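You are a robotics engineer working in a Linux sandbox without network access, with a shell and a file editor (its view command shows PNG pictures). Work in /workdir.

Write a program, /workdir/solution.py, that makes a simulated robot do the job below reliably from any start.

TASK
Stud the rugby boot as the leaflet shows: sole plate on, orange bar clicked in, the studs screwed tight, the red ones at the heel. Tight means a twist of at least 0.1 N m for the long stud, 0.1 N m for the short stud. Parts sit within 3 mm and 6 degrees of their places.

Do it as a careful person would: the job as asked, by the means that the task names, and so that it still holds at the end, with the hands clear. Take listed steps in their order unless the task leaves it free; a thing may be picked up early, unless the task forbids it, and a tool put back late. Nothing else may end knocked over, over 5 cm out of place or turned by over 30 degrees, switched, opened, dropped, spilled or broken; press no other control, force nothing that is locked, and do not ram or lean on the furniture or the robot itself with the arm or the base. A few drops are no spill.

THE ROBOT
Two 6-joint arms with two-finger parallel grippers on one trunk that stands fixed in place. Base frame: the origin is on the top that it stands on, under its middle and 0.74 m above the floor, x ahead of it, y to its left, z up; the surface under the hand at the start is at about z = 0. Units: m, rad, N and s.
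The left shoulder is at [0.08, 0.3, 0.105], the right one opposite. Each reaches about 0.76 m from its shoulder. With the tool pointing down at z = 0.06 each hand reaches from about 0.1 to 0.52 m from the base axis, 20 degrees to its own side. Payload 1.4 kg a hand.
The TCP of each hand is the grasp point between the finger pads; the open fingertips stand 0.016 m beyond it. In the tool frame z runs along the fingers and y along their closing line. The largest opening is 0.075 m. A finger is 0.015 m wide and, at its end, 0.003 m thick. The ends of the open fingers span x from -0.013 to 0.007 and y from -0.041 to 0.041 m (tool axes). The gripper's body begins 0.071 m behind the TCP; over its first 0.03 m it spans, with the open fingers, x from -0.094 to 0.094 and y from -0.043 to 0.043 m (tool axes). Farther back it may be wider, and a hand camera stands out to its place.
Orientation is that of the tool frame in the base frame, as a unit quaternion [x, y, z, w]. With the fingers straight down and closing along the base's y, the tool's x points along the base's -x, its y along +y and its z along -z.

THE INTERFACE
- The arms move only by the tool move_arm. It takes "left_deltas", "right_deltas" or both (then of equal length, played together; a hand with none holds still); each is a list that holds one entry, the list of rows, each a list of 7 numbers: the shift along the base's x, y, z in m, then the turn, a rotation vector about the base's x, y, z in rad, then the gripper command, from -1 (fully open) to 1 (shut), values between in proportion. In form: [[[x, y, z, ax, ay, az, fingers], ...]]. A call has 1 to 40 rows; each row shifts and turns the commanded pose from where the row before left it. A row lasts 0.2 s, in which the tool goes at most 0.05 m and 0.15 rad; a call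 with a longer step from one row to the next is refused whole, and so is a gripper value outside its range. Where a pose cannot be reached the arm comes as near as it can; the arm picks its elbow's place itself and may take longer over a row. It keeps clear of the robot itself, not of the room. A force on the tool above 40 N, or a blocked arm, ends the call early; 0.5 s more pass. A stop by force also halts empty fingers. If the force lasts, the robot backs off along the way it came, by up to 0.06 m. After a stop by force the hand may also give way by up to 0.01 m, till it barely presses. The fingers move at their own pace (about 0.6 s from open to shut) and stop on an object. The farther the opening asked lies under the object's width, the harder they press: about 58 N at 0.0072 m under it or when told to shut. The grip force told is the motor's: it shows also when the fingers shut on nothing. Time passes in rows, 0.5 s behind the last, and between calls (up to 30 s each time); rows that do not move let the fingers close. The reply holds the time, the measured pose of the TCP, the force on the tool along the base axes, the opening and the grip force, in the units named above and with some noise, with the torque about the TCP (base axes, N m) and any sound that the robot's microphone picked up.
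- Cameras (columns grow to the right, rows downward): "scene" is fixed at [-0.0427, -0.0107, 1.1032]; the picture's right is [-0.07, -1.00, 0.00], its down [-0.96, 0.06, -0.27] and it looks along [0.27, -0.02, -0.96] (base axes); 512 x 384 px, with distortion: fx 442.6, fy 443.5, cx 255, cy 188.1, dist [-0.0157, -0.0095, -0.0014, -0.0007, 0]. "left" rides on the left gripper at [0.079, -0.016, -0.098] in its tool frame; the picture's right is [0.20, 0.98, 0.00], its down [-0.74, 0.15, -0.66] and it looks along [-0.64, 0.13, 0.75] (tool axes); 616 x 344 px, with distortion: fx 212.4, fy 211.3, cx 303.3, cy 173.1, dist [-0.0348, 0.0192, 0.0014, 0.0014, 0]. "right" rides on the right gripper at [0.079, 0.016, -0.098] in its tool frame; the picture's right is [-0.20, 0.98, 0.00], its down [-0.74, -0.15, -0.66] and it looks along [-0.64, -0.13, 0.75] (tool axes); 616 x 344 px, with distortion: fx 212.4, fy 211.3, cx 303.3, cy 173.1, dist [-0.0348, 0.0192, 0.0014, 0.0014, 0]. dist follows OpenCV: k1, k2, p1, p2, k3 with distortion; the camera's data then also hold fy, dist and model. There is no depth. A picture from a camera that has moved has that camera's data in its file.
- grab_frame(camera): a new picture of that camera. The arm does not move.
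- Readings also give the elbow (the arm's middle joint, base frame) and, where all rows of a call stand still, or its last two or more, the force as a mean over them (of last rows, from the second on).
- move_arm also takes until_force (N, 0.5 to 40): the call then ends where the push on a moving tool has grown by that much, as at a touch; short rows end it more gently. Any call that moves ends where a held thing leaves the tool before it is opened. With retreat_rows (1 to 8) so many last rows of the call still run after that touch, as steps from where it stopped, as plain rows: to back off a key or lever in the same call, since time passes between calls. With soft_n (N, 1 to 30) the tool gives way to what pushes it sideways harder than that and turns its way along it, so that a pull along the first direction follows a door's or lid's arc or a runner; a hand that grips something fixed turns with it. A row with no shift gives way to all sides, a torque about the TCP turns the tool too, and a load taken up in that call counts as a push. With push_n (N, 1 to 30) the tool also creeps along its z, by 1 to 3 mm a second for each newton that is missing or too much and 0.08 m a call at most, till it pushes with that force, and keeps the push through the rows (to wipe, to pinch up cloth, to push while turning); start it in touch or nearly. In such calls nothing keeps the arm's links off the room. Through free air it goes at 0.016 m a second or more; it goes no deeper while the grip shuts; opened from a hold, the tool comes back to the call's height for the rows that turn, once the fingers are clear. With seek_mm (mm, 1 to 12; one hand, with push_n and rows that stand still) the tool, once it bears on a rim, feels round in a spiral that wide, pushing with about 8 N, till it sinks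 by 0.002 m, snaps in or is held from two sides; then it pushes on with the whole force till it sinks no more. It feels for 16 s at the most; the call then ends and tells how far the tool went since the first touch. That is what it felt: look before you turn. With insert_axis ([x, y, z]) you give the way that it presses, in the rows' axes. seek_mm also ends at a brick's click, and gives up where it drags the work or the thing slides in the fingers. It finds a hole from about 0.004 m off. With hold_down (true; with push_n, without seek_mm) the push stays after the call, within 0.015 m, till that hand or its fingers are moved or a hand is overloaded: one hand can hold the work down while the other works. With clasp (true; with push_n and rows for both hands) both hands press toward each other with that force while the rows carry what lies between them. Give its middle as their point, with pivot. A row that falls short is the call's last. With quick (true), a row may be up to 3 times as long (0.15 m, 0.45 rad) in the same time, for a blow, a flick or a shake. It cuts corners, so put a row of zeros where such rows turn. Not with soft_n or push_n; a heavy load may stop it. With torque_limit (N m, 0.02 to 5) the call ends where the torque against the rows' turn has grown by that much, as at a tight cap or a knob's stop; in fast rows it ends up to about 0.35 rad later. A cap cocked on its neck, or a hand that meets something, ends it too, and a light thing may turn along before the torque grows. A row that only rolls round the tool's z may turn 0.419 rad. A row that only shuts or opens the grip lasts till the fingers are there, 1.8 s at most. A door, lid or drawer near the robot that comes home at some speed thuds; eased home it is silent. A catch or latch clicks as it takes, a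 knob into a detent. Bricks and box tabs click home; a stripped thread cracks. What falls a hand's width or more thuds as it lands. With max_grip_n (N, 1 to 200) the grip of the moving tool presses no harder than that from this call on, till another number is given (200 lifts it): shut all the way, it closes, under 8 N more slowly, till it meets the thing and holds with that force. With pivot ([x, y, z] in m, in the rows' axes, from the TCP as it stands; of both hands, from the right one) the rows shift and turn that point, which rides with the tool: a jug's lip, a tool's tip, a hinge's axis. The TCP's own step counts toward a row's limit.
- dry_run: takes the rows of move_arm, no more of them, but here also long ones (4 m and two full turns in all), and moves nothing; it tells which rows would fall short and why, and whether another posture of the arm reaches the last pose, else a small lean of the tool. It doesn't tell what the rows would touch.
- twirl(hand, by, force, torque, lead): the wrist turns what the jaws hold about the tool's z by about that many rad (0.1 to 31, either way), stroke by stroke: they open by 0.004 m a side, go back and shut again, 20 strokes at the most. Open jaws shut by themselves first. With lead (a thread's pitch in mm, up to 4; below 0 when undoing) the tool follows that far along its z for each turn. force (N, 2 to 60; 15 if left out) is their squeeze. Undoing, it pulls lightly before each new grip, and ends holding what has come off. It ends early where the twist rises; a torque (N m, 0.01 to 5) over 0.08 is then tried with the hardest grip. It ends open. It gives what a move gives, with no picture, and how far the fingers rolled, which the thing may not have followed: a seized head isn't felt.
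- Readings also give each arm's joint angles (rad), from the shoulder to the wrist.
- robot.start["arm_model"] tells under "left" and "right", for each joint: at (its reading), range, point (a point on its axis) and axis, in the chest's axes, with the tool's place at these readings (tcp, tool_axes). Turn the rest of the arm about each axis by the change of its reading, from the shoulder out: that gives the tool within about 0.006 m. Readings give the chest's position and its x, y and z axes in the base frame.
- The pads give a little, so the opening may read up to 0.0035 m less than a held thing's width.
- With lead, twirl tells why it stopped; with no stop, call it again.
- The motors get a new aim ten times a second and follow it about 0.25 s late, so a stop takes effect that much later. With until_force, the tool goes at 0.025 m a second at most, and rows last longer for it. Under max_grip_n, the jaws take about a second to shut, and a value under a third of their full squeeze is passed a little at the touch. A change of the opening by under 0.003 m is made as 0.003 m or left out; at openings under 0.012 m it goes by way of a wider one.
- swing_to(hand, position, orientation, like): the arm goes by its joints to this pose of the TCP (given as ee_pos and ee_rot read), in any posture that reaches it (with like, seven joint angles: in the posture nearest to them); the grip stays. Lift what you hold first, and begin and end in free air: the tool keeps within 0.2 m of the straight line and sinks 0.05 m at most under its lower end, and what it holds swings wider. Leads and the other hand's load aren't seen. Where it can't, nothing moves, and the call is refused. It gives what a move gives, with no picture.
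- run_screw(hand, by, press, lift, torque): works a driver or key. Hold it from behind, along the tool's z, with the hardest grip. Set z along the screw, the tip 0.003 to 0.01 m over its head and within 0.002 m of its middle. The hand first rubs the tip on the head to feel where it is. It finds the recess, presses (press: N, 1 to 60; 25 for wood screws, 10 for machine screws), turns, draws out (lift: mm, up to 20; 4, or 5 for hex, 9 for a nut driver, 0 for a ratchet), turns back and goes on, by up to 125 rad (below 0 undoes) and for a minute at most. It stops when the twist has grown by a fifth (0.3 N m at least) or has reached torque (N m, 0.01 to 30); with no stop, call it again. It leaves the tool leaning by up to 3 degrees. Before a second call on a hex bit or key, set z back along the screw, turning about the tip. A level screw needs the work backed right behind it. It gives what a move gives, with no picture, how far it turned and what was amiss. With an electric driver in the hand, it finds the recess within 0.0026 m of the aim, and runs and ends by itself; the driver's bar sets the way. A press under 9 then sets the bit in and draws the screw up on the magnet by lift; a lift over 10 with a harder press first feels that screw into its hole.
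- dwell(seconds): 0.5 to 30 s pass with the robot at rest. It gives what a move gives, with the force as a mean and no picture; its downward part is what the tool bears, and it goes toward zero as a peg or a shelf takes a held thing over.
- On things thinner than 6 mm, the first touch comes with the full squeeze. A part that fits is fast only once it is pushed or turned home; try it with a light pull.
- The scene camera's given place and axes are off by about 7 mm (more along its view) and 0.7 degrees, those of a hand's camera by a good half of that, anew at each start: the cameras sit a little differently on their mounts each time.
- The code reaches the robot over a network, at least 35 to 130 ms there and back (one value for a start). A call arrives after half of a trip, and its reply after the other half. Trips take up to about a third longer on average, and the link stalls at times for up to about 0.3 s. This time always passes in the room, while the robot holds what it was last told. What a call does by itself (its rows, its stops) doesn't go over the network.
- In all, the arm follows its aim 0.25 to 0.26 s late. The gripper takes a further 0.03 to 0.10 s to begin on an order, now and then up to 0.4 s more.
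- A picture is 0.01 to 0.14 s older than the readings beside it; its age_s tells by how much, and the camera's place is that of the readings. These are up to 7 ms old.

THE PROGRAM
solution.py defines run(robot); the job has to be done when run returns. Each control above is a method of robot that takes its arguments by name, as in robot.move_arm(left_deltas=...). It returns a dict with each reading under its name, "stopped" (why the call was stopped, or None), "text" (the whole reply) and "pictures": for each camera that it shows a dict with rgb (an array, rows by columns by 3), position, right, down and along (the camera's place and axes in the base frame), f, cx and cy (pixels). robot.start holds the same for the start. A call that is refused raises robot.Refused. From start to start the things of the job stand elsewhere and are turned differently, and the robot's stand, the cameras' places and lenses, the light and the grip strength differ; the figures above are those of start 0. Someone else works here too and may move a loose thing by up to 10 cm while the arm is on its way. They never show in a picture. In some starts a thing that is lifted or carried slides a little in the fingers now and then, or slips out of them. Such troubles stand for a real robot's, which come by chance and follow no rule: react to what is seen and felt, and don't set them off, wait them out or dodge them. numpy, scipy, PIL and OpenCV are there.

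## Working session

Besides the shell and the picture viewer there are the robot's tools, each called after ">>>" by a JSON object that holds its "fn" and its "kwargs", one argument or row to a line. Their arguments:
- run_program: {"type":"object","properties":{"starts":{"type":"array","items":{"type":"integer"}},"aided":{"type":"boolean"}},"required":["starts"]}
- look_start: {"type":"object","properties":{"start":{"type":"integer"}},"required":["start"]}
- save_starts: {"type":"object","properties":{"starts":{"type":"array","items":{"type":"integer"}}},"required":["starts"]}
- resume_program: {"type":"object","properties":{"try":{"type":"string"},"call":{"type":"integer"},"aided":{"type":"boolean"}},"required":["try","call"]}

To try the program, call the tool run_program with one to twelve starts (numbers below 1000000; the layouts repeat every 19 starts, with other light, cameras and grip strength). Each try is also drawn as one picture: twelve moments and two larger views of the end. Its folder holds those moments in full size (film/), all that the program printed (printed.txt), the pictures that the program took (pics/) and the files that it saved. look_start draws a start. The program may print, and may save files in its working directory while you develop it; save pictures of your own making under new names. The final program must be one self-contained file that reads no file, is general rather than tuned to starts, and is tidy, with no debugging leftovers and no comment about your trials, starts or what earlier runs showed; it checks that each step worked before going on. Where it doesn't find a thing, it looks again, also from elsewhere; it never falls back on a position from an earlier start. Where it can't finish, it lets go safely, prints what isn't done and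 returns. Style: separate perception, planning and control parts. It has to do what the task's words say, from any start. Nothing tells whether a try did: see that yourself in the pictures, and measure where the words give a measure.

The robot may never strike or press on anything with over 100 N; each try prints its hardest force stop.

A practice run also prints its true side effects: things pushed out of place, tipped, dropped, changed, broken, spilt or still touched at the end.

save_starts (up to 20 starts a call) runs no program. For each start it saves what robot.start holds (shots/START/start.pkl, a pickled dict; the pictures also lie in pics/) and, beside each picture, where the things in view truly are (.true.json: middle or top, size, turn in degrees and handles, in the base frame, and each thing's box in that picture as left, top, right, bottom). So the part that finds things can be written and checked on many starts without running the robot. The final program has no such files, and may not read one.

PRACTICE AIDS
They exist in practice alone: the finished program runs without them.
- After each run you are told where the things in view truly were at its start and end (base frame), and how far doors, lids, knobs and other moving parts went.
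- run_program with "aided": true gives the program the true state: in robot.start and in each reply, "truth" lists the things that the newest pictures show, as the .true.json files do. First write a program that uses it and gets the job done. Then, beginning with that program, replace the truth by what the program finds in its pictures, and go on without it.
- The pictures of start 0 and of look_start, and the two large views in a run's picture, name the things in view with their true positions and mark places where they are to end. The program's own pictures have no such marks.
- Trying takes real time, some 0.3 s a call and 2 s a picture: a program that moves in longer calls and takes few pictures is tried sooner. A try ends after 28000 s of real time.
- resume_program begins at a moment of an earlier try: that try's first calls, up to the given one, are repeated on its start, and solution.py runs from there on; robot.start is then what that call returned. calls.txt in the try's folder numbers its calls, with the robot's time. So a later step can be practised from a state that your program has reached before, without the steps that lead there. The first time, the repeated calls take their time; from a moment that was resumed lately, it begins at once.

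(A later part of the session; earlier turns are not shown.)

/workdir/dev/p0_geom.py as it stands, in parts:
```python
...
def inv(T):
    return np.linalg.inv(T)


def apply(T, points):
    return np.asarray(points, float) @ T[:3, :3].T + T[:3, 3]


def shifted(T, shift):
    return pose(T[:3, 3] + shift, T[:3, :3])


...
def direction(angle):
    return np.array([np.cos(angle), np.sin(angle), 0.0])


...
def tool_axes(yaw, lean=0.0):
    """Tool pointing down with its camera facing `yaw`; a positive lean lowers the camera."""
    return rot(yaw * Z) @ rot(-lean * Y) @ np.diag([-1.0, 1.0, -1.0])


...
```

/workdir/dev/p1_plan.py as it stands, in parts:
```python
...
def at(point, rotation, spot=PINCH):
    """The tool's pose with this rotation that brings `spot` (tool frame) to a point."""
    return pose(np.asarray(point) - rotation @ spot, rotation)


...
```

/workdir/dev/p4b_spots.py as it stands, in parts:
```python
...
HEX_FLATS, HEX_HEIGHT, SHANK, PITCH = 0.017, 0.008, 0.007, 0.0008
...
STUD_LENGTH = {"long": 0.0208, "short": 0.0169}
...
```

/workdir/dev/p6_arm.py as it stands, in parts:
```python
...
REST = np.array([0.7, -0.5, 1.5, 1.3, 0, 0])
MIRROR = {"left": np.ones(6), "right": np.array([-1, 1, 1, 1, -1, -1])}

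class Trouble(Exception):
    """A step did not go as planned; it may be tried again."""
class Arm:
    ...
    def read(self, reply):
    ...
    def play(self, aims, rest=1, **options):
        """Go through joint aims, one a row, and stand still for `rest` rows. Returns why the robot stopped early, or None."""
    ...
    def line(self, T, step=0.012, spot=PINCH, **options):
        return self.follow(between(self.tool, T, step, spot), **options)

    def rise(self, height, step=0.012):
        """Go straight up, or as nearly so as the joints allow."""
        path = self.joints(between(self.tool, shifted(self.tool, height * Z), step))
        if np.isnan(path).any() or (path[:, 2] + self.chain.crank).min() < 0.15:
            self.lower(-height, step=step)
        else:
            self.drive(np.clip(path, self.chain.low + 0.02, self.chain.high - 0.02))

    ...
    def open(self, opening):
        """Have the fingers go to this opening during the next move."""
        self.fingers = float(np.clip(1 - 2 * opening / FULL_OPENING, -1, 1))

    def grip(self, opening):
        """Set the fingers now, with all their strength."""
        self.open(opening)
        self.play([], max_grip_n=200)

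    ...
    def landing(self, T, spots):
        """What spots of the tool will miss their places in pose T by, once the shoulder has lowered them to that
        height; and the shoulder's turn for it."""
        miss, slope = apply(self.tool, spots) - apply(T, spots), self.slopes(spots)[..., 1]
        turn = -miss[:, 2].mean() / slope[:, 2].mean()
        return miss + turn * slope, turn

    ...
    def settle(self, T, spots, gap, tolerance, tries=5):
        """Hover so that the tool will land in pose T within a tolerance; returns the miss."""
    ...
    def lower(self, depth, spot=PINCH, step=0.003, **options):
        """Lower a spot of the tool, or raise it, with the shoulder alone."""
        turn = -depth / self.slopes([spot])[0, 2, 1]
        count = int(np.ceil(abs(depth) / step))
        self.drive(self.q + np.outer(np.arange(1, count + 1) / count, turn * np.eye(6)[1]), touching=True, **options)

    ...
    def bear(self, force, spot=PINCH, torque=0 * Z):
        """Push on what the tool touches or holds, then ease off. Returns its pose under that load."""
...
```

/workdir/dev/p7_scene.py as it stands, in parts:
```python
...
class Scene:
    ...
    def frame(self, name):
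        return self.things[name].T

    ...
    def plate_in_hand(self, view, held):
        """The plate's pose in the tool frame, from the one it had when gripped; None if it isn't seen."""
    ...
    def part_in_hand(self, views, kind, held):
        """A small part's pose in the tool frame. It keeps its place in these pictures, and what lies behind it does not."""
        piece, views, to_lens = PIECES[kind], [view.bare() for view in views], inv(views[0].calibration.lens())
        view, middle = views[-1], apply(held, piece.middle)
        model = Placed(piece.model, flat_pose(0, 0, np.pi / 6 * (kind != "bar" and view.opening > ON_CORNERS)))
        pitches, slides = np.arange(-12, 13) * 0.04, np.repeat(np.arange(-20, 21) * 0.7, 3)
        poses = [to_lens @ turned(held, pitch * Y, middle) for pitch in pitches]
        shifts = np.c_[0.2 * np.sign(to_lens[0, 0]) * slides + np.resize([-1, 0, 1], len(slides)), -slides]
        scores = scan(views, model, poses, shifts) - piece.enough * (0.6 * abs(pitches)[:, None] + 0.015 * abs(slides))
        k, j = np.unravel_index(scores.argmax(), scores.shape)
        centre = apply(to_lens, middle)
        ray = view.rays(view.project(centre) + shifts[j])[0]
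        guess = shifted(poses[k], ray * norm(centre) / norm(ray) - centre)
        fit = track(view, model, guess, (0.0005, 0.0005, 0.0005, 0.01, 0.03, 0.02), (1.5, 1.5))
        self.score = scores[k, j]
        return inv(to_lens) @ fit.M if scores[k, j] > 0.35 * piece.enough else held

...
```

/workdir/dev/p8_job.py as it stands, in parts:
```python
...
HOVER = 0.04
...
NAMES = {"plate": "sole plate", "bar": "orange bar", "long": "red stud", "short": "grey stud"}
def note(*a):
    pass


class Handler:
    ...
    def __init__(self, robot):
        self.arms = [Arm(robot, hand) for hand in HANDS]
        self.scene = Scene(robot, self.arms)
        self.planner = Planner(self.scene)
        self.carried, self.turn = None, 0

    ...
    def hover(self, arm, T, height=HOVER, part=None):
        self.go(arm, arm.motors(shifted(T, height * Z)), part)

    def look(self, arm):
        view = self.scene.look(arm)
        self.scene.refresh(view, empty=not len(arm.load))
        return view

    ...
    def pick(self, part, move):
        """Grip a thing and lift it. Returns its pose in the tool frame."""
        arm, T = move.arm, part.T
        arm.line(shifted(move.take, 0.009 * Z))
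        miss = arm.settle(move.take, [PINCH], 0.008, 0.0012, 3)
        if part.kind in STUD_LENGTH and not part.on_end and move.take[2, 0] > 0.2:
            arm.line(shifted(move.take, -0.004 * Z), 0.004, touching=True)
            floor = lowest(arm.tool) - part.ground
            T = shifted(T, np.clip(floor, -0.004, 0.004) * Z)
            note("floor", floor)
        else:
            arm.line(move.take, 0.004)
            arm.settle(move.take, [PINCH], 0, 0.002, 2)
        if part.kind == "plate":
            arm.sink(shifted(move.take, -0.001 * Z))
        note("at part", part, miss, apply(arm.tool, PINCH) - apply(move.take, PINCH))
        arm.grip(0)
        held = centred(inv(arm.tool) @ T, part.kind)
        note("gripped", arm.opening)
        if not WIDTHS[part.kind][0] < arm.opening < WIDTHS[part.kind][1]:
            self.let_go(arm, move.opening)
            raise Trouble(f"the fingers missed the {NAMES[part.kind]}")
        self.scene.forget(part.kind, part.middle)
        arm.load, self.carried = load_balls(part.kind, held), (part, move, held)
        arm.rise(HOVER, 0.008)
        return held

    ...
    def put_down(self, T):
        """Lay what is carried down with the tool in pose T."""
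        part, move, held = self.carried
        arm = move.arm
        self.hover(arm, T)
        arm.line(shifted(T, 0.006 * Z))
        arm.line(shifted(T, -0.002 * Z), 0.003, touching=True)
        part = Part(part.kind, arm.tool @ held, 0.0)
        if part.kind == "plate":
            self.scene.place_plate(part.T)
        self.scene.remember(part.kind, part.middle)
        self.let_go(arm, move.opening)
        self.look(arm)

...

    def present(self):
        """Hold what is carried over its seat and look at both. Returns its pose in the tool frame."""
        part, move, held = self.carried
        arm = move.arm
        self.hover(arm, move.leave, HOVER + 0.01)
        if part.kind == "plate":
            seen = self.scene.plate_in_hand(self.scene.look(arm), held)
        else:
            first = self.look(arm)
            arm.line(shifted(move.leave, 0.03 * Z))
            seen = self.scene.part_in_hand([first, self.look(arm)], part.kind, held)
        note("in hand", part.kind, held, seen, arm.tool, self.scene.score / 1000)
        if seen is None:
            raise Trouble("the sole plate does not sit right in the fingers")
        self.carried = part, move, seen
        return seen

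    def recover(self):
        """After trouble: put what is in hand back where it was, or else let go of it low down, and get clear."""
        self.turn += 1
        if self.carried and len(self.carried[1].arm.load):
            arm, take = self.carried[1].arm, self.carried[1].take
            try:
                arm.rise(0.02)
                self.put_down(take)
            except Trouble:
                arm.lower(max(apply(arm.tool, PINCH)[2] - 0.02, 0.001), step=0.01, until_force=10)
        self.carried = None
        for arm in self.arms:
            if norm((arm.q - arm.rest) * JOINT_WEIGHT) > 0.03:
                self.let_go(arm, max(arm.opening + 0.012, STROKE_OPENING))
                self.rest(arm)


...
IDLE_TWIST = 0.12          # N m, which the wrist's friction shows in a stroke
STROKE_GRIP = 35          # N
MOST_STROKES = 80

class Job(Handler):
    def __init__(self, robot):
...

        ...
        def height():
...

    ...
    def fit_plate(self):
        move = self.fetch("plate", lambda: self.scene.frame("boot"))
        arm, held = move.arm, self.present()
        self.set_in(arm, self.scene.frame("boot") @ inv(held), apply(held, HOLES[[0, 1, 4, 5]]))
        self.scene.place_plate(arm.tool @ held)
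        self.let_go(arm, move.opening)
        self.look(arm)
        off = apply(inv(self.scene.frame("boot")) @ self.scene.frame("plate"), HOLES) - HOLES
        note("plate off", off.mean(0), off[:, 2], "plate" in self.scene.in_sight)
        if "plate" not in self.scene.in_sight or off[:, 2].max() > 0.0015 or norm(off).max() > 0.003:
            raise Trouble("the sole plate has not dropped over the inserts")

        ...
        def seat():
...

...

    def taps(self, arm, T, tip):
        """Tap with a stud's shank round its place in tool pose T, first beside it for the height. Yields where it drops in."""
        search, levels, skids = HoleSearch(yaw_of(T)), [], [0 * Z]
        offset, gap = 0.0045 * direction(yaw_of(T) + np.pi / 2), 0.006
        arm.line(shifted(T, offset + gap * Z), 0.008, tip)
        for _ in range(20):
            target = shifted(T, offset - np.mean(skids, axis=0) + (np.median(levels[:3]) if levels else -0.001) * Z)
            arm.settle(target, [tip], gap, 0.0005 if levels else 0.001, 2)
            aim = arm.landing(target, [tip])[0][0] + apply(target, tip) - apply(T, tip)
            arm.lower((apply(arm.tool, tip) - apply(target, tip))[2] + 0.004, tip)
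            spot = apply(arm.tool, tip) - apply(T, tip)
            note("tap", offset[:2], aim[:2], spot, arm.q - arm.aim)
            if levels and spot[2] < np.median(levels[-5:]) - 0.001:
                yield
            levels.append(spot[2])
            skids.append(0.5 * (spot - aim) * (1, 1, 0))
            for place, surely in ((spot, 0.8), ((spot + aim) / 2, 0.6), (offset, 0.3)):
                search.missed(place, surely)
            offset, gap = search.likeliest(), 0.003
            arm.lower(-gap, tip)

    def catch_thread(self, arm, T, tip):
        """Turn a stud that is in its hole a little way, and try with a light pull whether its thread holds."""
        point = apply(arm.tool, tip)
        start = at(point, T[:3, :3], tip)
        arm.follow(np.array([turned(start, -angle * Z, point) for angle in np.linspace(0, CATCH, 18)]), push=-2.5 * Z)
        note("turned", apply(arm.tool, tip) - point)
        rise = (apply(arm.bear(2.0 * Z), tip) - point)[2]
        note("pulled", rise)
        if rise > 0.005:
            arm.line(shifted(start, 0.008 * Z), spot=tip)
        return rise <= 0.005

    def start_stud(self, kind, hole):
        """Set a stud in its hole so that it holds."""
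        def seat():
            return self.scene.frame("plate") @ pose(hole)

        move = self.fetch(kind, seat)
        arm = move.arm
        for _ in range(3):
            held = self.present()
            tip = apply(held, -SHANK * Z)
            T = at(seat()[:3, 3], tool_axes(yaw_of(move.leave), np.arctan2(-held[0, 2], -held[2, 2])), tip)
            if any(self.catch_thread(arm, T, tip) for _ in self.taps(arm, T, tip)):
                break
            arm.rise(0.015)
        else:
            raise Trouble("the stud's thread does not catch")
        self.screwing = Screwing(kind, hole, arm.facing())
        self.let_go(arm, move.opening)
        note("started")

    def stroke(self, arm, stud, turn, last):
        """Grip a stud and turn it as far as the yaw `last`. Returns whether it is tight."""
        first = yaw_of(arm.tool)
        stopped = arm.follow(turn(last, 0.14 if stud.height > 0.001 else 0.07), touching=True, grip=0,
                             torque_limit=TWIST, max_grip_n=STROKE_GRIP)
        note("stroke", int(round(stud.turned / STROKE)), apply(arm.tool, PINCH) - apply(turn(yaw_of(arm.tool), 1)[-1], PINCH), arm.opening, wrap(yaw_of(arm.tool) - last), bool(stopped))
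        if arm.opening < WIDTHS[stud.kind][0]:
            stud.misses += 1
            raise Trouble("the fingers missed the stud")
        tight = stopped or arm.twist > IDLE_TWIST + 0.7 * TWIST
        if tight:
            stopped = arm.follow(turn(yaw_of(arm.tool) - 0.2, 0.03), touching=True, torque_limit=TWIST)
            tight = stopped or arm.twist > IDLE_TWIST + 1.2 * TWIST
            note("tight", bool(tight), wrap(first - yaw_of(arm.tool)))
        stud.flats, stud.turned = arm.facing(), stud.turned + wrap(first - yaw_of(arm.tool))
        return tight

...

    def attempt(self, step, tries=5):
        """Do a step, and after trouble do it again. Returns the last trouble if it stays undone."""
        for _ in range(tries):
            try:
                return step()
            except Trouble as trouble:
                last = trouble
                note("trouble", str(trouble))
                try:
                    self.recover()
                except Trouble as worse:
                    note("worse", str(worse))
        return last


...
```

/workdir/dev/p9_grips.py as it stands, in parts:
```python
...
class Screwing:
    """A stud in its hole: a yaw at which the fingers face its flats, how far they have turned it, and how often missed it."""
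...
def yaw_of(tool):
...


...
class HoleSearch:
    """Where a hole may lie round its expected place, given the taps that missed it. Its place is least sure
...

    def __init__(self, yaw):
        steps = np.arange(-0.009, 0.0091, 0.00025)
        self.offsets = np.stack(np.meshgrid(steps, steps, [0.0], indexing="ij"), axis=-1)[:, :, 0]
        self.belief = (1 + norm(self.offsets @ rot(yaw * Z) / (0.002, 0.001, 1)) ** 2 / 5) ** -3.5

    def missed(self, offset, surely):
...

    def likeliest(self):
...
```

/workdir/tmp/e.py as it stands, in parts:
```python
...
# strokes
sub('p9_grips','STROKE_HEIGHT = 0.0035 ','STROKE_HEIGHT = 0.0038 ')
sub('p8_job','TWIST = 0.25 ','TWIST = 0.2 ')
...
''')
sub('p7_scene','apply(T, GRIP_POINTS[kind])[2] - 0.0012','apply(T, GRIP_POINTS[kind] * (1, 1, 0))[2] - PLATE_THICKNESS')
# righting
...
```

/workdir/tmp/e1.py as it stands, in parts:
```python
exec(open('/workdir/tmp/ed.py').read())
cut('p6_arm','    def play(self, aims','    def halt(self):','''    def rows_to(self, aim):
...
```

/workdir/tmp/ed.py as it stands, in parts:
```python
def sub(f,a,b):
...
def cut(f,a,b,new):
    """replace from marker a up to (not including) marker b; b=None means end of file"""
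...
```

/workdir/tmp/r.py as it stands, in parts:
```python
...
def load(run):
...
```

```bash
cd /workdir && python tmp/sk.py 041_start67 495 530 | cut -c1-150; python tmp/pl.py 041_start67 495 515 | cut -c1-200; cat > tmp/rf.py <<'E'
import pickle,sys,glob,numpy as np
for d in sorted(glob.glob(f'/workdir/runs/{sys.argv[1]}*')):
    L=pickle.load(open(d+'/log.pkl','rb')); out=[]; r=s=0
    for k,e in L[1:]:
        if k!='note': continue
        r+=e['tag']=='ready'; s+=e['tag']=='stroke'
        if e['tag']=='tight' and e['a'][0]: out.append(r-s); r=s=0
    print(d[-7:],out,end='; ')
E
python tmp/rf.py 041
```

```text
496   ready 7 [-0.4 -1.  -4.5]
501   ready 7 [-0.7 -0.9 -2.3]
506 play r n9 P-stud [2.3 1.1 3.9] yaw 21 stud y110 z153 op 15.9 F [ -5.6 -11.2   0.2] M [1. 3. 7.] None
506   stroke 7 [-1.2 -0.  -0.5] 15.9 9.6 False
508   ready 8 [-0.   0.4 -0. ]
513 play r n9 P-stud [4.5 1.5 4. ] yaw 20 stud y49 z153 op 15.9 F [-2.2 -9.6 -0.1] M [-1.  1. 11.] None
513   stroke 8 [-0.   0.4 -0.3] 15.9 3.0 False
516   ready 9 [-2.1 -0.6 -3.8]
522   ready 9 [-0.9 -0.4 -3.7]
527   ready 9 [ 1.5  0.9 -1.4]
496.0 r n9 q [0.757 0.533 1.136 0.826 0.457 0.51 ] aim-q [-0.01   0.029 -0.033  0.028  0.026  0.026] tcp [393.8  98.3 158.7] op 0.0278 F [-10.  -8.  -5.]  
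496.0 -- ready
498.5 r n8 q [ 0.979  0.535  1.126  0.836 -0.401 -0.433] aim-q [-0.004  0.028 -0.032  0.026 -0.01  -0.01 ] tcp [385.3 106.2 160.9] op 0.0278 F [ -5. -11.  -5.]  
501.3 r n9 q [0.754 0.524 1.148 0.813 0.471 0.515] aim-q [-0.006  0.038 -0.048  0.041  0.016  0.024] tcp [393.6  98.3 160.8] op 0.0278 F [-8. -6. -4.]  
501.3 -- ready
505.5 r n9 q [ 0.975  0.537  1.121  0.841 -0.406 -0.426] aim-q [ 0.001  0.032 -0.036  0.029 -0.006 -0.017] tcp [387.7 103.7 162.6] op 0.0159 F [ -6. -11.   0.]  
505.5 -- stroke
508.4 r n9 q [0.757 0.537 1.122 0.833 0.464 0.52 ] aim-q [-0.009  0.032 -0.035  0.034  0.023  0.026] tcp [394.2  99.6 163. ] op 0.0278 F [-8. -6. -4.]  
508.4 -- ready
513.0 r n9 q [ 0.976  0.542  1.114  0.843 -0.415 -0.429] aim-q [-0.001  0.03  -0.025  0.026  0.004 -0.014] tcp [388.8 104.2 162.6] op 0.0159 F [ -2. -10.  -0.]  
513.0 -- stroke
start59 []; start60 [0, 0, 1, 0, 0, 0]; start63 [6, 12, 5, 11, 2, 2]; start64 [4, 11, 6, 3, 5, 2]; start66 [2, 2, 2, 2, 0, 4]; start67 [48, 42, 4, 14, 3, 1]; start68 [3, 3, 1, 0, 1, 1]; start69 [4, 14, 4, 6, 12, 3]; start70 [1, 1, 0, 0, 0, 0]; start71 [1, 0, 1, 2, 0, 7]; start72 [5, 3, 1, 23, 10, 3]; start74 [0]; 
```

```bash
cd /workdir && cat tmp/ed.py && grep -n "ON_CORNERS\|enough" dev/p4_parts.py dev/p4b_spots.py | head -20 && python - <<'E'
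exec(open('/workdir/tmp/ed.py').read())
sub('p6_arm','''    def grip(self, opening):
        """Set the fingers now, with all their strength."""
        self.open(opening)
        self.play([], max_grip_n=200)''','''    def grip(self, opening, force=FULL_GRIP):
        """Set the fingers now."""
        self.open(opening)
        self.play([], max_grip_n=force)''')
sub('p6_arm','''MIRROR = {"left"''','''FULL_GRIP, STUD_GRIP = 200, 35          # N
MIRROR = {"left"''')
sub('p8_job','''        arm.grip(0)
''','''        arm.grip(0, STUD_GRIP if part.kind in STUD_LENGTH else FULL_GRIP)
''')
sub('p8_job','''STROKE_GRIP = 35          # N
MOST_STROKES = 80''','''MOST_STROKES = 130''')
sub('p8_job','max_grip_n=STROKE_GRIP','max_grip_n=STUD_GRIP')
cut('p8_job','    def present(self):','    def recover(self):','''    def present(self, insist=False):
        """Hold what is carried over its seat and look at both. Returns its pose in the tool frame; if it isn't seen
        clearly, the last one known will do unless told to `insist`."""
        part, move, held = self.carried
        arm = move.arm
        self.hover(arm, move.leave, HOVER + 0.01)
        if part.kind == "plate":
            seen = self.scene.plate_in_hand(self.scene.look(arm), held)
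        else:
            first = self.look(arm)
            arm.line(shifted(move.leave, 0.03 * Z))
            seen = self.scene.part_in_hand([first, self.look(arm)], part.kind, held)
        note("in hand", part.kind, held, held if seen is None and not insist else seen, arm.tool, self.scene.score / 1000)
        if seen is not None:
            self.carried = part, move, seen
        elif insist:
            raise Trouble(f"the {NAMES[part.kind]} does not sit right in the fingers")
        return self.carried[2]

''')
sub('p8_job','arm, held = move.arm, self.present()','arm, held = move.arm, self.present(insist=True)')
sub('p7_scene','''        return inv(to_lens) @ fit.M if scores[k, j] > 0.35 * piece.enough else held''','''        return inv(to_lens) @ fit.M if scores[k, j] > 0.35 * piece.enough else None''')
sub('p7_scene','''        """A small part's pose in the tool frame. It keeps its place in these pictures, and what lies behind it does not."""''','''        """A small part's pose in the tool frame, or None. It keeps its place in the pictures, and what lies behind does not."""''')
cut('p8_job','    def taps(self, arm, T, tip):','    def catch_thread(','''    def tap_in(self, arm, T, tip, doubt):
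        """Tap with a stud's shank round its place in tool pose T, first beside it for the height.
        Returns whether it has sunk, or been twitched in the fingers, as by the mouth of its hole."""
        search, levels, skids, width = HoleSearch(yaw_of(T), doubt), [], [0 * Z], arm.opening
        offset, gap = 0.0045 * direction(yaw_of(T) + np.pi / 2), 0.006
        arm.line(shifted(T, offset + gap * Z), 0.008, tip)
        for _ in range(MOST_TAPS):
            target = shifted(T, offset - np.mean(skids, axis=0) + (np.median(levels[:3]) if levels else -0.001) * Z)
            arm.settle(target, [tip], gap, 0.0005 if levels else 0.001, 2)
            aim = arm.landing(target, [tip])[0][0] + apply(target, tip) - apply(T, tip)
            arm.lower((apply(arm.tool, tip) - apply(target, tip))[2] + 0.004, tip)
            spot = apply(arm.tool, tip) - apply(T, tip)
            note("tap", offset[:2], aim[:2], spot, arm.q - arm.aim)
            if arm.opening < width - 0.001 or (levels and spot[2] < np.median(levels[-5:]) - 0.001):
                return True
            levels.append(spot[2])
            skids.append(0.5 * (spot - aim) * (1, 1, 0))
            for place, surely in ((spot, 0.8), ((spot + aim) / 2, 0.6), (offset, 0.3)):
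                search.missed(place, surely)
            offset, gap = search.likeliest(), 0.003
            arm.lower(-gap, tip)
        return False

''')
sub('p8_job','''        rise = (apply(arm.bear(2.0 * Z), tip) - point)[2]
        note("pulled", rise)
        if rise > 0.005:
            arm.line(shifted(start, 0.008 * Z), spot=tip)
        return rise <= 0.005
''','''        rise = (apply(arm.bear(2.0 * Z), tip) - point)[2]
        note("pulled", rise)
        return rise <= 0.005
''')
cut('p8_job','''        arm = move.arm
        for _ in range(3):
            held = self.present()
            tip''','''        self.screwing = Screwing(''','''        arm, shaken = move.arm, False
        for doubt in (0.002, 0.004, 0.006):
            held = self.present(insist=shaken)
            tip = apply(held, -SHANK * Z)
            T = at(seat()[:3, 3], tool_axes(yaw_of(move.leave), np.arctan2(-held[0, 2], -held[2, 2])), tip)
            shaken = self.tap_in(arm, T, tip, doubt)
            if shaken and self.catch_thread(arm, T, tip):
                break
            arm.rise(0.015)
        else:
            raise Trouble("the stud's thread does not catch")
''')
sub('p8_job','MOST_STROKES = 130','MOST_TAPS, MOST_STROKES = 14, 130')
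sub('p8_job','def attempt(self, step, tries=5)','def attempt(self, step, tries=7)')
sub('p9_grips','''    def __init__(self, yaw):
        steps = np.arange(-0.009, 0.0091, 0.00025)''','''    def __init__(self, yaw, doubt):
        steps = np.arange(-0.012, 0.0121, 0.00025)''')
sub('p9_grips','(0.002, 0.001, 1)','(doubt, 0.0008 + 0.1 * doubt, 1)')
E
grep -n "def start_stud" -A22 dev/p8_job.py; grep -n "def catch_thread" -A10 dev/p8_job.py
```

```text
def sub(f,a,b):
    s=open('/workdir/dev/'+f+'.py').read(); assert s.count(a)==1,(f,a[:80],s.count(a)); open('/workdir/dev/'+f+'.py','w').write(s.replace(a,b))
def cut(f,a,b,new):
    """replace from marker a up to (not including) marker b; b=None means end of file"""
    s=open('/workdir/dev/'+f+'.py').read(); assert s.count(a)==1,(f,a[:80],s.count(a)); i=s.index(a); j=len(s) if b is None else s.index(b,i+1)
    open('/workdir/dev/'+f+'.py','w').write(s[:i]+new+s[j:])
dev/p4_parts.py:45:    enough: int
dev/p4b_spots.py:4:ON_CORNERS = 0.0172          # the fingers' opening reads more than this on a stud's corners, less on its flats
dev/p4b_spots.py:27:    enough: float
355:    def start_stud(self, kind, hole):
356-        """Set a stud in its hole so that it holds."""
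357-        def seat():
358-            return self.scene.frame("plate") @ pose(hole)
359-
360-        move = self.fetch(kind, seat)
361-        arm, shaken = move.arm, False
362-        for doubt in (0.002, 0.004, 0.006):
363-            held = self.present(insist=shaken)
364-            tip = apply(held, -SHANK * Z)
365-            T = at(seat()[:3, 3], tool_axes(yaw_of(move.leave), np.arctan2(-held[0, 2], -held[2, 2])), tip)
366-            shaken = self.tap_in(arm, T, tip, doubt)
367-            if shaken and self.catch_thread(arm, T, tip):
368-                break
369-            arm.rise(0.015)
370-        else:
371-            raise Trouble("the stud's thread does not catch")
372-        self.screwing = Screwing(kind, hole, arm.facing())
373-        self.let_go(arm, move.opening)
374-        note("started")
375-
376-    def stroke(self, arm, stud, turn, last):
377-        """Grip a stud and turn it as far as the yaw `last`. Returns whether it is tight."""
345:    def catch_thread(self, arm, T, tip):
346-        """Turn a stud that is in its hole a little way, and try with a light pull whether its thread holds."""
347-        point = apply(arm.tool, tip)
348-        start = at(point, T[:3, :3], tip)
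349-        arm.follow(np.array([turned(start, -angle * Z, point) for angle in np.linspace(0, CATCH, 18)]), push=-2.5 * Z)
350-        note("turned", apply(arm.tool, tip) - point)
351-        rise = (apply(arm.bear(2.0 * Z), tip) - point)[2]
352-        note("pulled", rise)
353-        return rise <= 0.005
354-
355-    def start_stud(self, kind, hole):
```

```bash
cd /workdir && ./mk && python -c "import ast;ast.parse(open('solution.py').read())" && cp solution.py tmp/sol_043.py
```

```text
(no output)
```

>>> {"fn": "run_program", "kwargs": {
  "starts": [76,77,78,80,81,82,83,84,88,92,93,94],
  "aided": true
}}

```text
start 76: the program ran to its end; ended at 2386 s after 843 calls; force stops 0; side effects: none; picture: runs/043_start76/film.png
truly, at the start (base frame, m): sole plate middle [0.509, 0.336, 0.015], turned -9.0 degrees; torsion bar middle [0.256, 0.108, 0.007], turned 61.0 degrees; long stud middle [0.43, -0.173, 0.009], turned 2.0 degrees; long stud middle [0.293, -0.332, 0.022], turned -90.0 degrees; short stud middle [0.152, -0.091, 0.009], turned -133.0 degrees; short stud middle [0.428, -0.287, 0.009], turned 61.0 degrees; short stud middle [0.482, -0.372, 0.009], turned -43.0 degrees; stud holder middle [0.32, -0.28, 0.008], turned -90.0 degrees; sole plate rest middle [0.51, 0.34, 0.006], turned -9.0 degrees; leaflet middle [0.616, -0.069, 0.133], turned -104.0 degrees
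truly, at the end (base frame, m): sole plate middle [0.366, 0.0, 0.14], turned -90.0 degrees; torsion bar middle [0.369, 0.037, 0.145], turned 91.0 degrees; long stud middle [0.391, 0.105, 0.15], turned -156.0 degrees; long stud middle [0.349, 0.105, 0.15], turned -48.0 degrees; short stud middle [0.397, -0.037, 0.148], turned 154.0 degrees; short stud middle [0.388, -0.097, 0.148], turned -175.0 degrees; short stud middle [0.337, -0.037, 0.148], turned -159.0 degrees; short stud middle [0.338, -0.097, 0.148], turned -159.0 degrees; stud holder middle [0.319, -0.28, 0.008], turned -90.0 degrees; sole plate rest middle [0.51, 0.34, 0.006], turned -9.0 degrees
The boot is studded.

start 77: the program ran to its end; ended at 2423 s after 817 calls; force stops 0; side effects: none; picture: runs/043_start77/film.png
truly, at the start (base frame, m): sole plate middle [0.278, 0.266, 0.015], turned -19.0 degrees; torsion bar middle [0.206, 0.14, 0.007], turned 169.0 degrees; long stud middle [0.354, -0.204, 0.022], turned -77.0 degrees; short stud middle [0.114, -0.123, 0.009], turned 41.0 degrees; short stud middle [0.199, -0.309, 0.009], turned 114.0 degrees; short stud middle [0.365, -0.255, 0.02], turned -77.0 degrees; short stud middle [0.397, -0.384, 0.009], turned -26.0 degrees; stud holder middle [0.339, -0.261, 0.008], turned -77.0 degrees; sole plate rest middle [0.279, 0.269, 0.006], turned -19.0 degrees; leaflet middle [0.631, 0.027, 0.133], turned -78.0 degrees
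truly, at the end (base frame, m): sole plate middle [0.366, 0.0, 0.14], turned -90.0 degrees; torsion bar middle [0.369, 0.037, 0.145], turned 91.0 degrees; long stud middle [0.348, 0.105, 0.15], turned -84.0 degrees; long stud middle [0.391, 0.105, 0.15], turned -134.0 degrees; short stud middle [0.337, -0.037, 0.148], turned -154.0 degrees; short stud middle [0.338, -0.097, 0.148], turned -157.0 degrees; short stud middle [0.388, -0.097, 0.148], turned -6.0 degrees; short stud middle [0.397, -0.037, 0.148], turned -131.0 degrees; stud holder middle [0.338, -0.262, 0.008], turned -77.0 degrees; sole plate rest middle [0.279, 0.269, 0.006], turned -19.0 degrees
The boot is studded.

start 78: the program ran to its end; ended at 2697 s after 928 calls; force stops 0; side effects: none; picture: runs/043_start78/film.png
truly, at the start (base frame, m): sole plate middle [0.735, -0.157, 0.015], turned -112.0 degrees; torsion bar middle [0.491, 0.121, 0.007], turned -107.0 degrees; long stud middle [0.287, -0.16, 0.009], turned 162.0 degrees; long stud middle [0.071, 0.113, 0.009], turned 52.0 degrees; short stud middle [0.265, 0.177, 0.009], turned 69.0 degrees; short stud middle [0.197, 0.115, 0.02], turned -153.0 degrees; short stud middle [0.225, -0.153, 0.009], turned -15.0 degrees; leaflet middle [0.383, -0.396, 0.133], turned -179.0 degrees; stud holder middle [0.209, 0.091, 0.008], turned -153.0 degrees; sole plate rest middle [0.738, -0.158, 0.006], turned -112.0 degrees
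truly, at the end (base frame, m): sole plate middle [0.4, -0.067, 0.14], turned 180.0 degrees; torsion bar middle [0.437, -0.069, 0.145], turned 0.0 degrees; long stud middle [0.505, -0.091, 0.15], turned -105.0 degrees; long stud middle [0.505, -0.048, 0.15], turned 122.0 degrees; short stud middle [0.363, -0.097, 0.148], turned 100.0 degrees; short stud middle [0.303, -0.088, 0.148], turned 166.0 degrees; short stud middle [0.363, -0.037, 0.148], turned -155.0 degrees; short stud middle [0.303, -0.038, 0.148], turned -149.0 degrees; leaflet middle [0.383, -0.396, 0.133], turned -179.0 degrees
The boot is studded.

start 80: the program ran to its end; ended at 2689 s after 1016 calls; force stops 0; side effects: none; picture: runs/043_start80/film.png
truly, at the start (base frame, m): sole plate middle [0.294, 0.353, 0.015], turned 16.0 degrees; long stud middle [0.347, -0.228, 0.022], turned -90.0 degrees; long stud middle [0.41, -0.414, 0.009], turned 54.0 degrees; short stud middle [0.25, -0.149, 0.009], turned 37.0 degrees; short stud middle [0.14, -0.212, 0.009], turned 21.0 degrees; short stud middle [0.456, -0.229, 0.009], turned 16.0 degrees; short stud middle [0.459, -0.348, 0.009], turned -174.0 degrees; stud holder middle [0.32, -0.28, 0.008], turned -90.0 degrees; sole plate rest middle [0.293, 0.357, 0.006], turned 16.0 degrees; leaflet middle [0.619, -0.067, 0.133], turned -82.0 degrees
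truly, at the end (base frame, m): sole plate middle [0.366, 0.0, 0.14], turned -90.0 degrees; torsion bar middle [0.369, 0.037, 0.145], turned -89.0 degrees; long stud middle [0.348, 0.105, 0.15], turned -35.0 degrees; long stud middle [0.391, 0.105, 0.15], turned -141.0 degrees; short stud middle [0.388, -0.097, 0.148], turned -170.0 degrees; short stud middle [0.338, -0.097, 0.148], turned -167.0 degrees; short stud middle [0.337, -0.037, 0.148], turned -152.0 degrees; short stud middle [0.397, -0.037, 0.148], turned -152.0 degrees; sole plate rest middle [0.293, 0.357, 0.006], turned 16.0 degrees; stud holder middle [0.319, -0.28, 0.008], turned -90.0 degrees
The boot is studded.

start 81: the program ran to its end; ended at 2567 s after 891 calls; force stops 0; side effects: none; picture: runs/043_start81/film.png
truly, at the start (base frame, m): sole plate middle [0.411, 0.406, 0.015], turned -26.0 degrees; torsion bar middle [0.279, 0.244, 0.007], turned -178.0 degrees; long stud middle [0.343, -0.141, 0.009], turned 94.0 degrees; long stud middle [0.13, -0.232, 0.009], turned 115.0 degrees; short stud middle [0.206, -0.162, 0.02], turned -116.0 degrees; short stud middle [0.183, -0.208, 0.02], turned -116.0 degrees; short stud middle [0.394, -0.296, 0.009], turned 180.0 degrees; short stud middle [0.439, -0.31, 0.009], turned 39.0 degrees; sole plate rest middle [0.413, 0.41, 0.006], turned -26.0 degrees; stud holder middle [0.207, -0.22, 0.008], turned -116.0 degrees; leaflet middle [0.555, -0.02, 0.133], turned -101.0 degrees
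truly, at the end (base frame, m): sole plate middle [0.317, 0.05, 0.14], turned -90.0 degrees; torsion bar middle [0.319, 0.087, 0.145], turned -90.0 degrees; long stud middle [0.341, 0.155, 0.15], turned -177.0 degrees; long stud middle [0.299, 0.155, 0.15], turned -158.0 degrees; short stud middle [0.287, 0.013, 0.148], turned -81.0 degrees; short stud middle [0.338, -0.047, 0.148], turned -35.0 degrees; short stud middle [0.288, -0.047, 0.148], turned 96.0 degrees; short stud middle [0.347, 0.013, 0.148], turned -178.0 degrees; sole plate rest middle [0.413, 0.41, 0.006], turned -26.0 degrees; stud holder middle [0.209, -0.22, 0.008], turned -116.0 degrees
The boot is studded.

start 82: the program ran to its end; ended at 2315 s after 834 calls; force stops 0; side effects: none; picture: runs/043_start82/film.png
truly, at the start (base frame, m): sole plate middle [0.347, 0.271, 0.015], turned 0.0 degrees; torsion bar middle [0.291, 0.182, 0.007], turned -26.0 degrees; long stud middle [0.347, -0.228, 0.022], turned -90.0 degrees; long stud middle [0.146, -0.289, 0.009], turned -117.0 degrees; short stud middle [0.248, -0.106, 0.009], turned -77.0 degrees; short stud middle [0.157, -0.342, 0.009], turned -36.0 degrees; short stud middle [0.439, -0.242, 0.009], turned 122.0 degrees; short stud middle [0.473, -0.424, 0.009], turned -108.0 degrees; sole plate rest middle [0.347, 0.274, 0.006], turned 0.0 degrees; stud holder middle [0.32, -0.28, 0.008], turned -90.0 degrees; leaflet middle [0.717, -0.013, 0.133], turned -84.0 degrees
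truly, at the end (base frame, m): sole plate middle [0.366, 0.0, 0.14], turned -90.0 degrees; torsion bar middle [0.369, 0.037, 0.145], turned -90.0 degrees; long stud middle [0.348, 0.105, 0.15], turned -24.0 degrees; long stud middle [0.392, 0.105, 0.15], turned 144.0 degrees; short stud middle [0.397, -0.037, 0.148], turned 172.0 degrees; short stud middle [0.388, -0.097, 0.148], turned -156.0 degrees; short stud middle [0.337, -0.037, 0.148], turned -151.0 degrees; short stud middle [0.338, -0.097, 0.148], turned -158.0 degrees; stud holder middle [0.319, -0.28, 0.008], turned -90.0 degrees; sole plate rest middle [0.347, 0.274, 0.006], turned 0.0 degrees
The boot is studded.

start 83: the program ran to its end; ended at 2558 s after 941 calls; force stops 0; side effects: none; picture: runs/043_start83/film.png
truly, at the start (base frame, m): sole plate middle [0.512, 0.452, 0.015], turned -15.0 degrees; torsion bar middle [0.382, 0.372, 0.007], turned 158.0 degrees; long stud middle [0.226, 0.018, 0.022], turned -135.0 degrees; long stud middle [0.168, -0.101, 0.009], turned 126.0 degrees; short stud middle [0.221, 0.143, 0.009], turned 73.0 degrees; short stud middle [0.167, 0.106, 0.009], turned -176.0 degrees; short stud middle [0.259, -0.049, 0.009], turned -148.0 degrees; short stud middle [0.156, -0.221, 0.009], turned -43.0 degrees; sole plate rest middle [0.513, 0.456, 0.006], turned -15.0 degrees; leaflet middle [0.551, -0.039, 0.133], turned -138.0 degrees; stud holder middle [0.169, 0.0, 0.008], turned -135.0 degrees
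truly, at the end (base frame, m): sole plate middle [0.4, 0.165, 0.14], turned -135.0 degrees; torsion bar middle [0.428, 0.19, 0.145], turned -134.0 degrees; long stud middle [0.462, 0.252, 0.15], turned -149.0 degrees; long stud middle [0.493, 0.222, 0.15], turned 140.0 degrees; short stud middle [0.312, 0.117, 0.148], turned 162.0 degrees; short stud middle [0.348, 0.082, 0.148], turned 174.0 degrees; short stud middle [0.396, 0.117, 0.148], turned 136.0 degrees; short stud middle [0.354, 0.16, 0.148], turned -133.0 degrees; sole plate rest middle [0.513, 0.456, 0.006], turned -14.0 degrees
The boot is studded.

start 84: the program ran to its end; ended at 2529 s after 931 calls; force stops 0; side effects: none; picture: runs/043_start84/film.png
truly, at the start (base frame, m): sole plate middle [0.298, 0.267, 0.015], turned 1.0 degrees; torsion bar middle [0.218, 0.02, 0.007], turned 64.0 degrees; long stud middle [0.35, -0.223, 0.009], turned -33.0 degrees; long stud middle [0.241, -0.47, 0.009], turned 0.0 degrees; short stud middle [0.185, -0.107, 0.009], turned -77.0 degrees; short stud middle [0.221, -0.182, 0.009], turned -65.0 degrees; short stud middle [0.427, -0.338, 0.009], turned -63.0 degrees; short stud middle [0.315, -0.465, 0.009], turned 19.0 degrees; stud holder middle [0.27, -0.33, 0.008], turned -90.0 degrees; sole plate rest middle [0.298, 0.27, 0.006], turned 1.0 degrees; leaflet middle [0.55, -0.066, 0.133], turned -111.0 degrees
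truly, at the end (base frame, m): sole plate middle [0.316, -0.05, 0.14], turned -90.0 degrees; torsion bar middle [0.319, -0.013, 0.145], turned 90.0 degrees; long stud middle [0.342, 0.055, 0.15], turned 175.0 degrees; long stud middle [0.299, 0.055, 0.15], turned -85.0 degrees; short stud middle [0.338, -0.147, 0.148], turned 157.0 degrees; short stud middle [0.288, -0.147, 0.148], turned 148.0 degrees; short stud middle [0.347, -0.087, 0.148], turned -105.0 degrees; short stud middle [0.287, -0.087, 0.148], turned -118.0 degrees; stud holder middle [0.27, -0.33, 0.008], turned -90.0 degrees; sole plate rest middle [0.298, 0.27, 0.006], turned 1.0 degrees
The boot is studded.

start 88: the program ran to its end; ended at 2522 s after 884 calls; force stops 0; side effects: none; picture: runs/043_start88/film.png
truly, at the start (base frame, m): sole plate middle [0.278, 0.281, 0.015], turned -20.0 degrees; torsion bar middle [0.291, 0.002, 0.007], turned 143.0 degrees; long stud middle [0.467, -0.267, 0.009], turned -88.0 degrees; long stud middle [0.306, -0.369, 0.009], turned 95.0 degrees; short stud middle [0.215, -0.154, 0.02], turned -73.0 degrees; short stud middle [0.363, -0.25, 0.009], turned 166.0 degrees; short stud middle [0.41, -0.28, 0.009], turned 134.0 degrees; short stud middle [0.465, -0.311, 0.009], turned 135.0 degrees; sole plate rest middle [0.279, 0.284, 0.006], turned -20.0 degrees; stud holder middle [0.256, -0.196, 0.008], turned -73.0 degrees; leaflet middle [0.656, -0.077, 0.133], turned -98.0 degrees
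truly, at the end (base frame, m): sole plate middle [0.366, 0.0, 0.14], turned -90.0 degrees; torsion bar middle [0.369, 0.037, 0.145], turned 90.0 degrees; long stud middle [0.391, 0.105, 0.15], turned 177.0 degrees; long stud middle [0.348, 0.105, 0.15], turned -145.0 degrees; short stud middle [0.388, -0.097, 0.148], turned -145.0 degrees; sole plate rest middle [0.279, 0.284, 0.006], turned -20.0 degrees; stud holder middle [0.256, -0.196, 0.008], turned -73.0 degrees
The boot is studded.

start 92: the program ran to its end; ended at 2370 s after 859 calls; force stops 0; side effects: none; picture: runs/043_start92/film.png
truly, at the start (base frame, m): sole plate middle [0.389, 0.276, 0.015], turned -19.0 degrees; torsion bar middle [0.192, -0.034, 0.007], turned -91.0 degrees; long stud middle [0.461, -0.176, 0.009], turned 25.0 degrees; long stud middle [0.155, -0.373, 0.009], turned -63.0 degrees; short stud middle [0.191, -0.146, 0.009], turned 12.0 degrees; short stud middle [0.256, -0.294, 0.01], turned 124.0 degrees; short stud middle [0.524, -0.318, 0.009], turned -65.0 degrees; short stud middle [0.343, -0.457, 0.009], turned 55.0 degrees; sole plate rest middle [0.39, 0.279, 0.006], turned -19.0 degrees; stud holder middle [0.32, -0.33, 0.008], turned -90.0 degrees; leaflet middle [0.649, -0.064, 0.133], turned -97.0 degrees
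truly, at the end (base frame, m): sole plate middle [0.366, -0.05, 0.14], turned -90.0 degrees; torsion bar middle [0.369, -0.013, 0.145], turned -90.0 degrees; long stud middle [0.391, 0.055, 0.15], turned -166.0 degrees; long stud middle [0.348, 0.055, 0.15], turned -143.0 degrees; short stud middle [0.397, -0.087, 0.148], turned -174.0 degrees; short stud middle [0.338, -0.147, 0.148], turned 161.0 degrees; short stud middle [0.337, -0.087, 0.148], turned 151.0 degrees; short stud middle [0.388, -0.147, 0.148], turned -137.0 degrees; stud holder middle [0.32, -0.33, 0.008], turned -90.0 degrees; sole plate rest middle [0.39, 0.28, 0.006], turned -19.0 degrees
The boot is studded.

start 93: the program ran to its end; ended at 2787 s after 1056 calls; force stops 0; side effects: none; picture: runs/043_start93/film.png
truly, at the start (base frame, m): sole plate middle [0.264, 0.414, 0.015], turned 14.0 degrees; torsion bar middle [0.076, 0.125, 0.007], turned -89.0 degrees; long stud middle [0.405, -0.099, 0.009], turned 89.0 degrees; long stud middle [0.13, -0.255, 0.009], turned -43.0 degrees; short stud middle [0.309, -0.136, 0.009], turned -7.0 degrees; short stud middle [0.303, -0.272, 0.02], turned -90.0 degrees; short stud middle [0.303, -0.324, 0.02], turned -90.0 degrees; stud holder middle [0.275, -0.272, 0.008], turned -90.0 degrees; sole plate rest middle [0.263, 0.417, 0.006], turned 14.0 degrees; leaflet middle [0.604, 0.053, 0.133], turned -83.0 degrees
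truly, at the end (base frame, m): sole plate middle [0.317, 0.05, 0.14], turned -90.0 degrees; torsion bar middle [0.319, 0.087, 0.145], turned -89.0 degrees; long stud middle [0.341, 0.155, 0.15], turned 160.0 degrees; long stud middle [0.298, 0.155, 0.15], turned 173.0 degrees; short stud middle [0.287, 0.013, 0.148], turned -163.0 degrees; short stud middle [0.347, 0.013, 0.148], turned -146.0 degrees; short stud middle [0.338, -0.047, 0.148], turned 15.0 degrees; short stud middle [0.288, -0.047, 0.148], turned 11.0 degrees; sole plate rest middle [0.263, 0.417, 0.006], turned 14.0 degrees; stud holder middle [0.276, -0.272, 0.008], turned -90.0 degrees
The boot is studded.

start 94: the program ran to its end; ended at 2499 s after 886 calls; force stops 0; side effects: none; picture: runs/043_start94/film.png
truly, at the start (base frame, m): sole plate middle [0.409, 0.369, 0.015], turned 5.0 degrees; torsion bar middle [0.33, 0.194, 0.007], turned -168.0 degrees; long stud middle [0.473, -0.185, 0.009], turned 47.0 degrees; long stud middle [0.339, -0.424, 0.009], turned 53.0 degrees; short stud middle [0.293, -0.228, 0.02], turned -90.0 degrees; short stud middle [0.089, -0.13, 0.009], turned -49.0 degrees; short stud middle [0.448, -0.316, 0.009], turned 58.0 degrees; short stud middle [0.44, -0.256, 0.009], turned -156.0 degrees; sole plate rest middle [0.409, 0.372, 0.006], turned 5.0 degrees; stud holder middle [0.32, -0.28, 0.008], turned -90.0 degrees; leaflet middle [0.644, -0.059, 0.133], turned -101.0 degrees
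truly, at the end (base frame, m): sole plate middle [0.367, 0.0, 0.14], turned -90.0 degrees; torsion bar middle [0.369, 0.037, 0.145], turned -90.0 degrees; long stud middle [0.391, 0.105, 0.15], turned -168.0 degrees; long stud middle [0.348, 0.105, 0.15], turned -138.0 degrees; short stud middle [0.388, -0.097, 0.148], turned -68.0 degrees; short stud middle [0.337, -0.037, 0.148], turned 148.0 degrees; short stud middle [0.338, -0.097, 0.148], turned -161.0 degrees; short stud middle [0.397, -0.037, 0.148], turned -161.0 degrees; stud holder middle [0.32, -0.28, 0.008], turned -90.0 degrees; sole plate rest middle [0.409, 0.372, 0.006], turned 5.0 degrees
The boot is studded.
```

```bash
cd /workdir; python tmp/st.py 043 | cut -c1-210; python tmp/tp.py 043 6; for s in 76 77 78 80 81 82 83 84 88 92 93 94; do python tmp/n.py 043_start$s trouble worse gone "not there" overview | tail -n +2 | cut -c1-110 | sed "s/^/$s: /"; done
```

```text
start76 F18  t2t2t3t3t4t2p0.9 [34 1.21 0.37]p-0.4 [35 0.92 -0.07]p1.8 [35 0.67 -0.08]p1.5 [35 0.55 0.40]p0.8 [35 0.45 -0.16]p0.6 [35 0.36 -0.09]
start77 F16  t2t3t2t2t2t5p2.0 [34 1.18 0.43]p1.5 [35 0.31 0.42]p1.9 [35 0.77 -0.04]p0.7 [35 0.28 -0.07]p1.1 [35 0.68 -0.05]p0.7 [35 0.16 -0.12]
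start78 F17  t2t12t2t2t2t2p1.6 [35 0.33 0.41]p1.2 [35 0.53 -0.05]p0.9 [35 0.57 -0.12]p0.3 [35 0.31 -0.01]p0.9 [35 0.29 -0.13]p0.3 [35 0.37 0.02]
start80 F34  t2t2t2t2t4t6p1.5 [35 0.31 0.43]p6.9p0.8 [35 0.16 -0.06]p0.7 [35 0.25 -0.11]p0.3 [35! 1.20 0.36][36! 0.21 0.34][36 0.16 0.42]p0.6 [35 0.43 0.40]p0.5 [35 0.35 0.38]
start81 F16  t2t3t3t2t2t2p0.5 [35 0.51 -0.15]p1.2 [35 0.19 -0.03]p1.1 [35 0.85 -0.13]p1.1 [35 0.57 -0.16]p0.3 [35 0.30 -0.10]p-0.3 [35 0.27 -0.10]
start82 F15  t2t2t2t2t5t2p0.8 [35 0.20 0.44]p15.0p2.3 [35 0.31 -0.09]p2.1 [35 0.91 -0.03]p1.8 [35 0.22 -0.05]p1.3 [36 0.14 -0.07]p1.5 [35 0.20 0.01]
start83 F18  t2t2t5t2t16t3p1.1 [35 0.59 -0.12]p2.0 [35 0.37 -0.10]p1.4 [35 0.28 -0.12]p0.1 [35 0.81 -0.12]p0.7 [35 0.50 -0.13]p0.8 [35 0.75 -0.04]
start84 F18 t3p0.7 [35! 0.48 0.36][35 0.03 -0.05] t2t2t8t3t4p0.7 [35 0.48 -0.10]p0.9 [35 0.46 0.02]p8.1p7.4p9.5p3.2 [35 0.90 0.01]p1.1 [35 0.96 0.46]p1.9 [35 0.60 -0.09]
start88 F16  t4t2t2t2t2t2p0.3 [35 0.62 0.04]p0.4 [35 0.30 -0.11]p0.9 [35 0.31 -0.13]p-0.1 [35 0.25 -0.12]p0.9 [35 1.01 -0.04]p0.2 [35 0.29 -0.09]
start92 F17  t14t2t2t2t2t2p1.1 [35 0.32 -0.06]p1.0 [35 0.27 -0.08]p1.3 [35 0.47 0.37]p1.2 [36 0.21 -0.10]p1.3 [35 0.87 -0.09]p10.2p1.0 [35 0.90 -0.10]
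start93 F27 t2t2t2t3p0.5 [34 0.94 -0.01]p0.2 [35 0.70 -0.14]p0.1 [34 1.19 0.39]p-0.8 [35! 0.41 0.35][36! 0.75 0.20][36 -0.01 0.02] t2t2p0.4 [35 0.49 -0.08]p0.5 [35 0.57 -0.07]
start94 F18 t2t2t2p1.5 [35 0.35 -0.17]p0.7 [35 0.19 -0.17]p1.0 [35! 0.22 0.35][36 0.05 -0.01] t2t3t2p0.5 [35 0.30 0.42]p5.8p1.3 [35 0.71 -0.12]p1.0 [35 0.23 -0.14]
043_start78 short 12
  H1929 s25 d[0,0,-1] p-0 o16.0 l29: 1:(5,3,2)z0.8t1 2:(2,0,2)z1.1t2 3:(4,-1,3)z1.9t1 P1@12t0
043_start80 long 6
  H424 s58 d[0,0,0] p1 o18.2 l74: 1:(-1,5,2)z-0.9t2 2:(0,3,2)z-1.2t1 3:(-2,0,2)z-1.6t2 P1@6t0
043_start83 long 16
  H629 s41 d[0,0,0] p1 o15.9 l29: 1:(1,4,2)z-0.3t1 2:(0,0,1)z-0.4t2 3:(2,0,2)z-0.1t2
  H695 s33 d[2,0,2] p-6 o15.9 l30: 1:(2,4,2)z1.7t4 2:(0,0,0)z0.2t0 P2@2t0
043_start84 short 8
  H1383 s44 d[0,0,-1] p0 o18.4 l64: 1:(-2,4,2)z-2.7t3 2:(10,8,2)z-3.1t19o16.1 P8@2t18
  H1405 s10 d[-2,1,-2] p25 o16.1 l65: 1:(3,9,6)z-4.2t5 2:(6,6,3)z-7.2t5 P7@2t7
  H1427 s12 d[0,0,0] p0 o15.9 l65: 1:(4,9,7)z-3.7t5 2:(6,7,2)z-8.4t5 P9@2t8
  H1518 s44 d[0,0,0] p-1 o18.4 l75: 1:(-1,5,2)z-3.3t3 2:(0,0,0)z-7.4t0o16.1 P3@2t0
043_start92 short 14
  H2012 s48 d[0,0,-4] p1 o18.2 l60: 1:(1,5,2)z-0.2t1 2:(8,5,2)z0.1t4o16.0 P10@2t3
  H2034 s6 d[0,1,0] p-0 o16.0 l60: 1:(8,7,2)z0.2t9 2:(8,2,2)z0.0t9 3:(6,1,2)z-0.2t9 12:(0,0,0)z-1.5t0 P1@12t0
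76: 124 not there: bar [250.0,102.5,12.0]  || [366, 0, 140] y-90 t0
76: 124 overview: bar  || [366, 0, 140] y-90 t0
78: 206 not there: bar [482.5,117.5,12.0]  || [400, -67, 140] y-180 t0
78: 206 overview: bar  || [400, -67, 140] y-180 t0
80: 134 not there: bar [202.5,110.0,12.0]  || [366, 0, 140] y-90 t0
80: 134 overview: bar  || [366, 0, 140] y-90 t0
80: 326 trouble: the orange bar has not clicked in  || [391, 19, 174] y-90 t5
80: 1936 trouble: stopped in row 10 (right hand): the held thing left the tool; the commanded pose is now the meas
81: 614 trouble: the arm does not reach there  || [130, -232, 9] y115 t104
81: 1052 trouble: it slipped from the fingers  || [392, -311, 9] y169 t90
81: 2143 overview: short  || [338, -47, 148] y-35 t0
84: 123 not there: bar [227.5,25.0,12.0]  || [316, -50, 140] y-90 t0
84: 123 overview: bar  || [316, -50, 140] y-90 t0
84: 258 trouble: it slipped from the fingers  || [369, -380, 9] y-151 t100
84: 663 overview: long  || [342, 55, 150] y175 t0
84: 1444 trouble: the stud's thread does not catch  || [296, -78, 172] y-152 t8
93: 306 trouble: the arm does not reach there  || [319, 88, 147] y-90 t3
94: 1349 not there: short [447.5,-317.5,12.0]  || [417, -370, 9] y47 t106
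94: 2071 overview: short  || [388, -97, 148] y-68 t0
```

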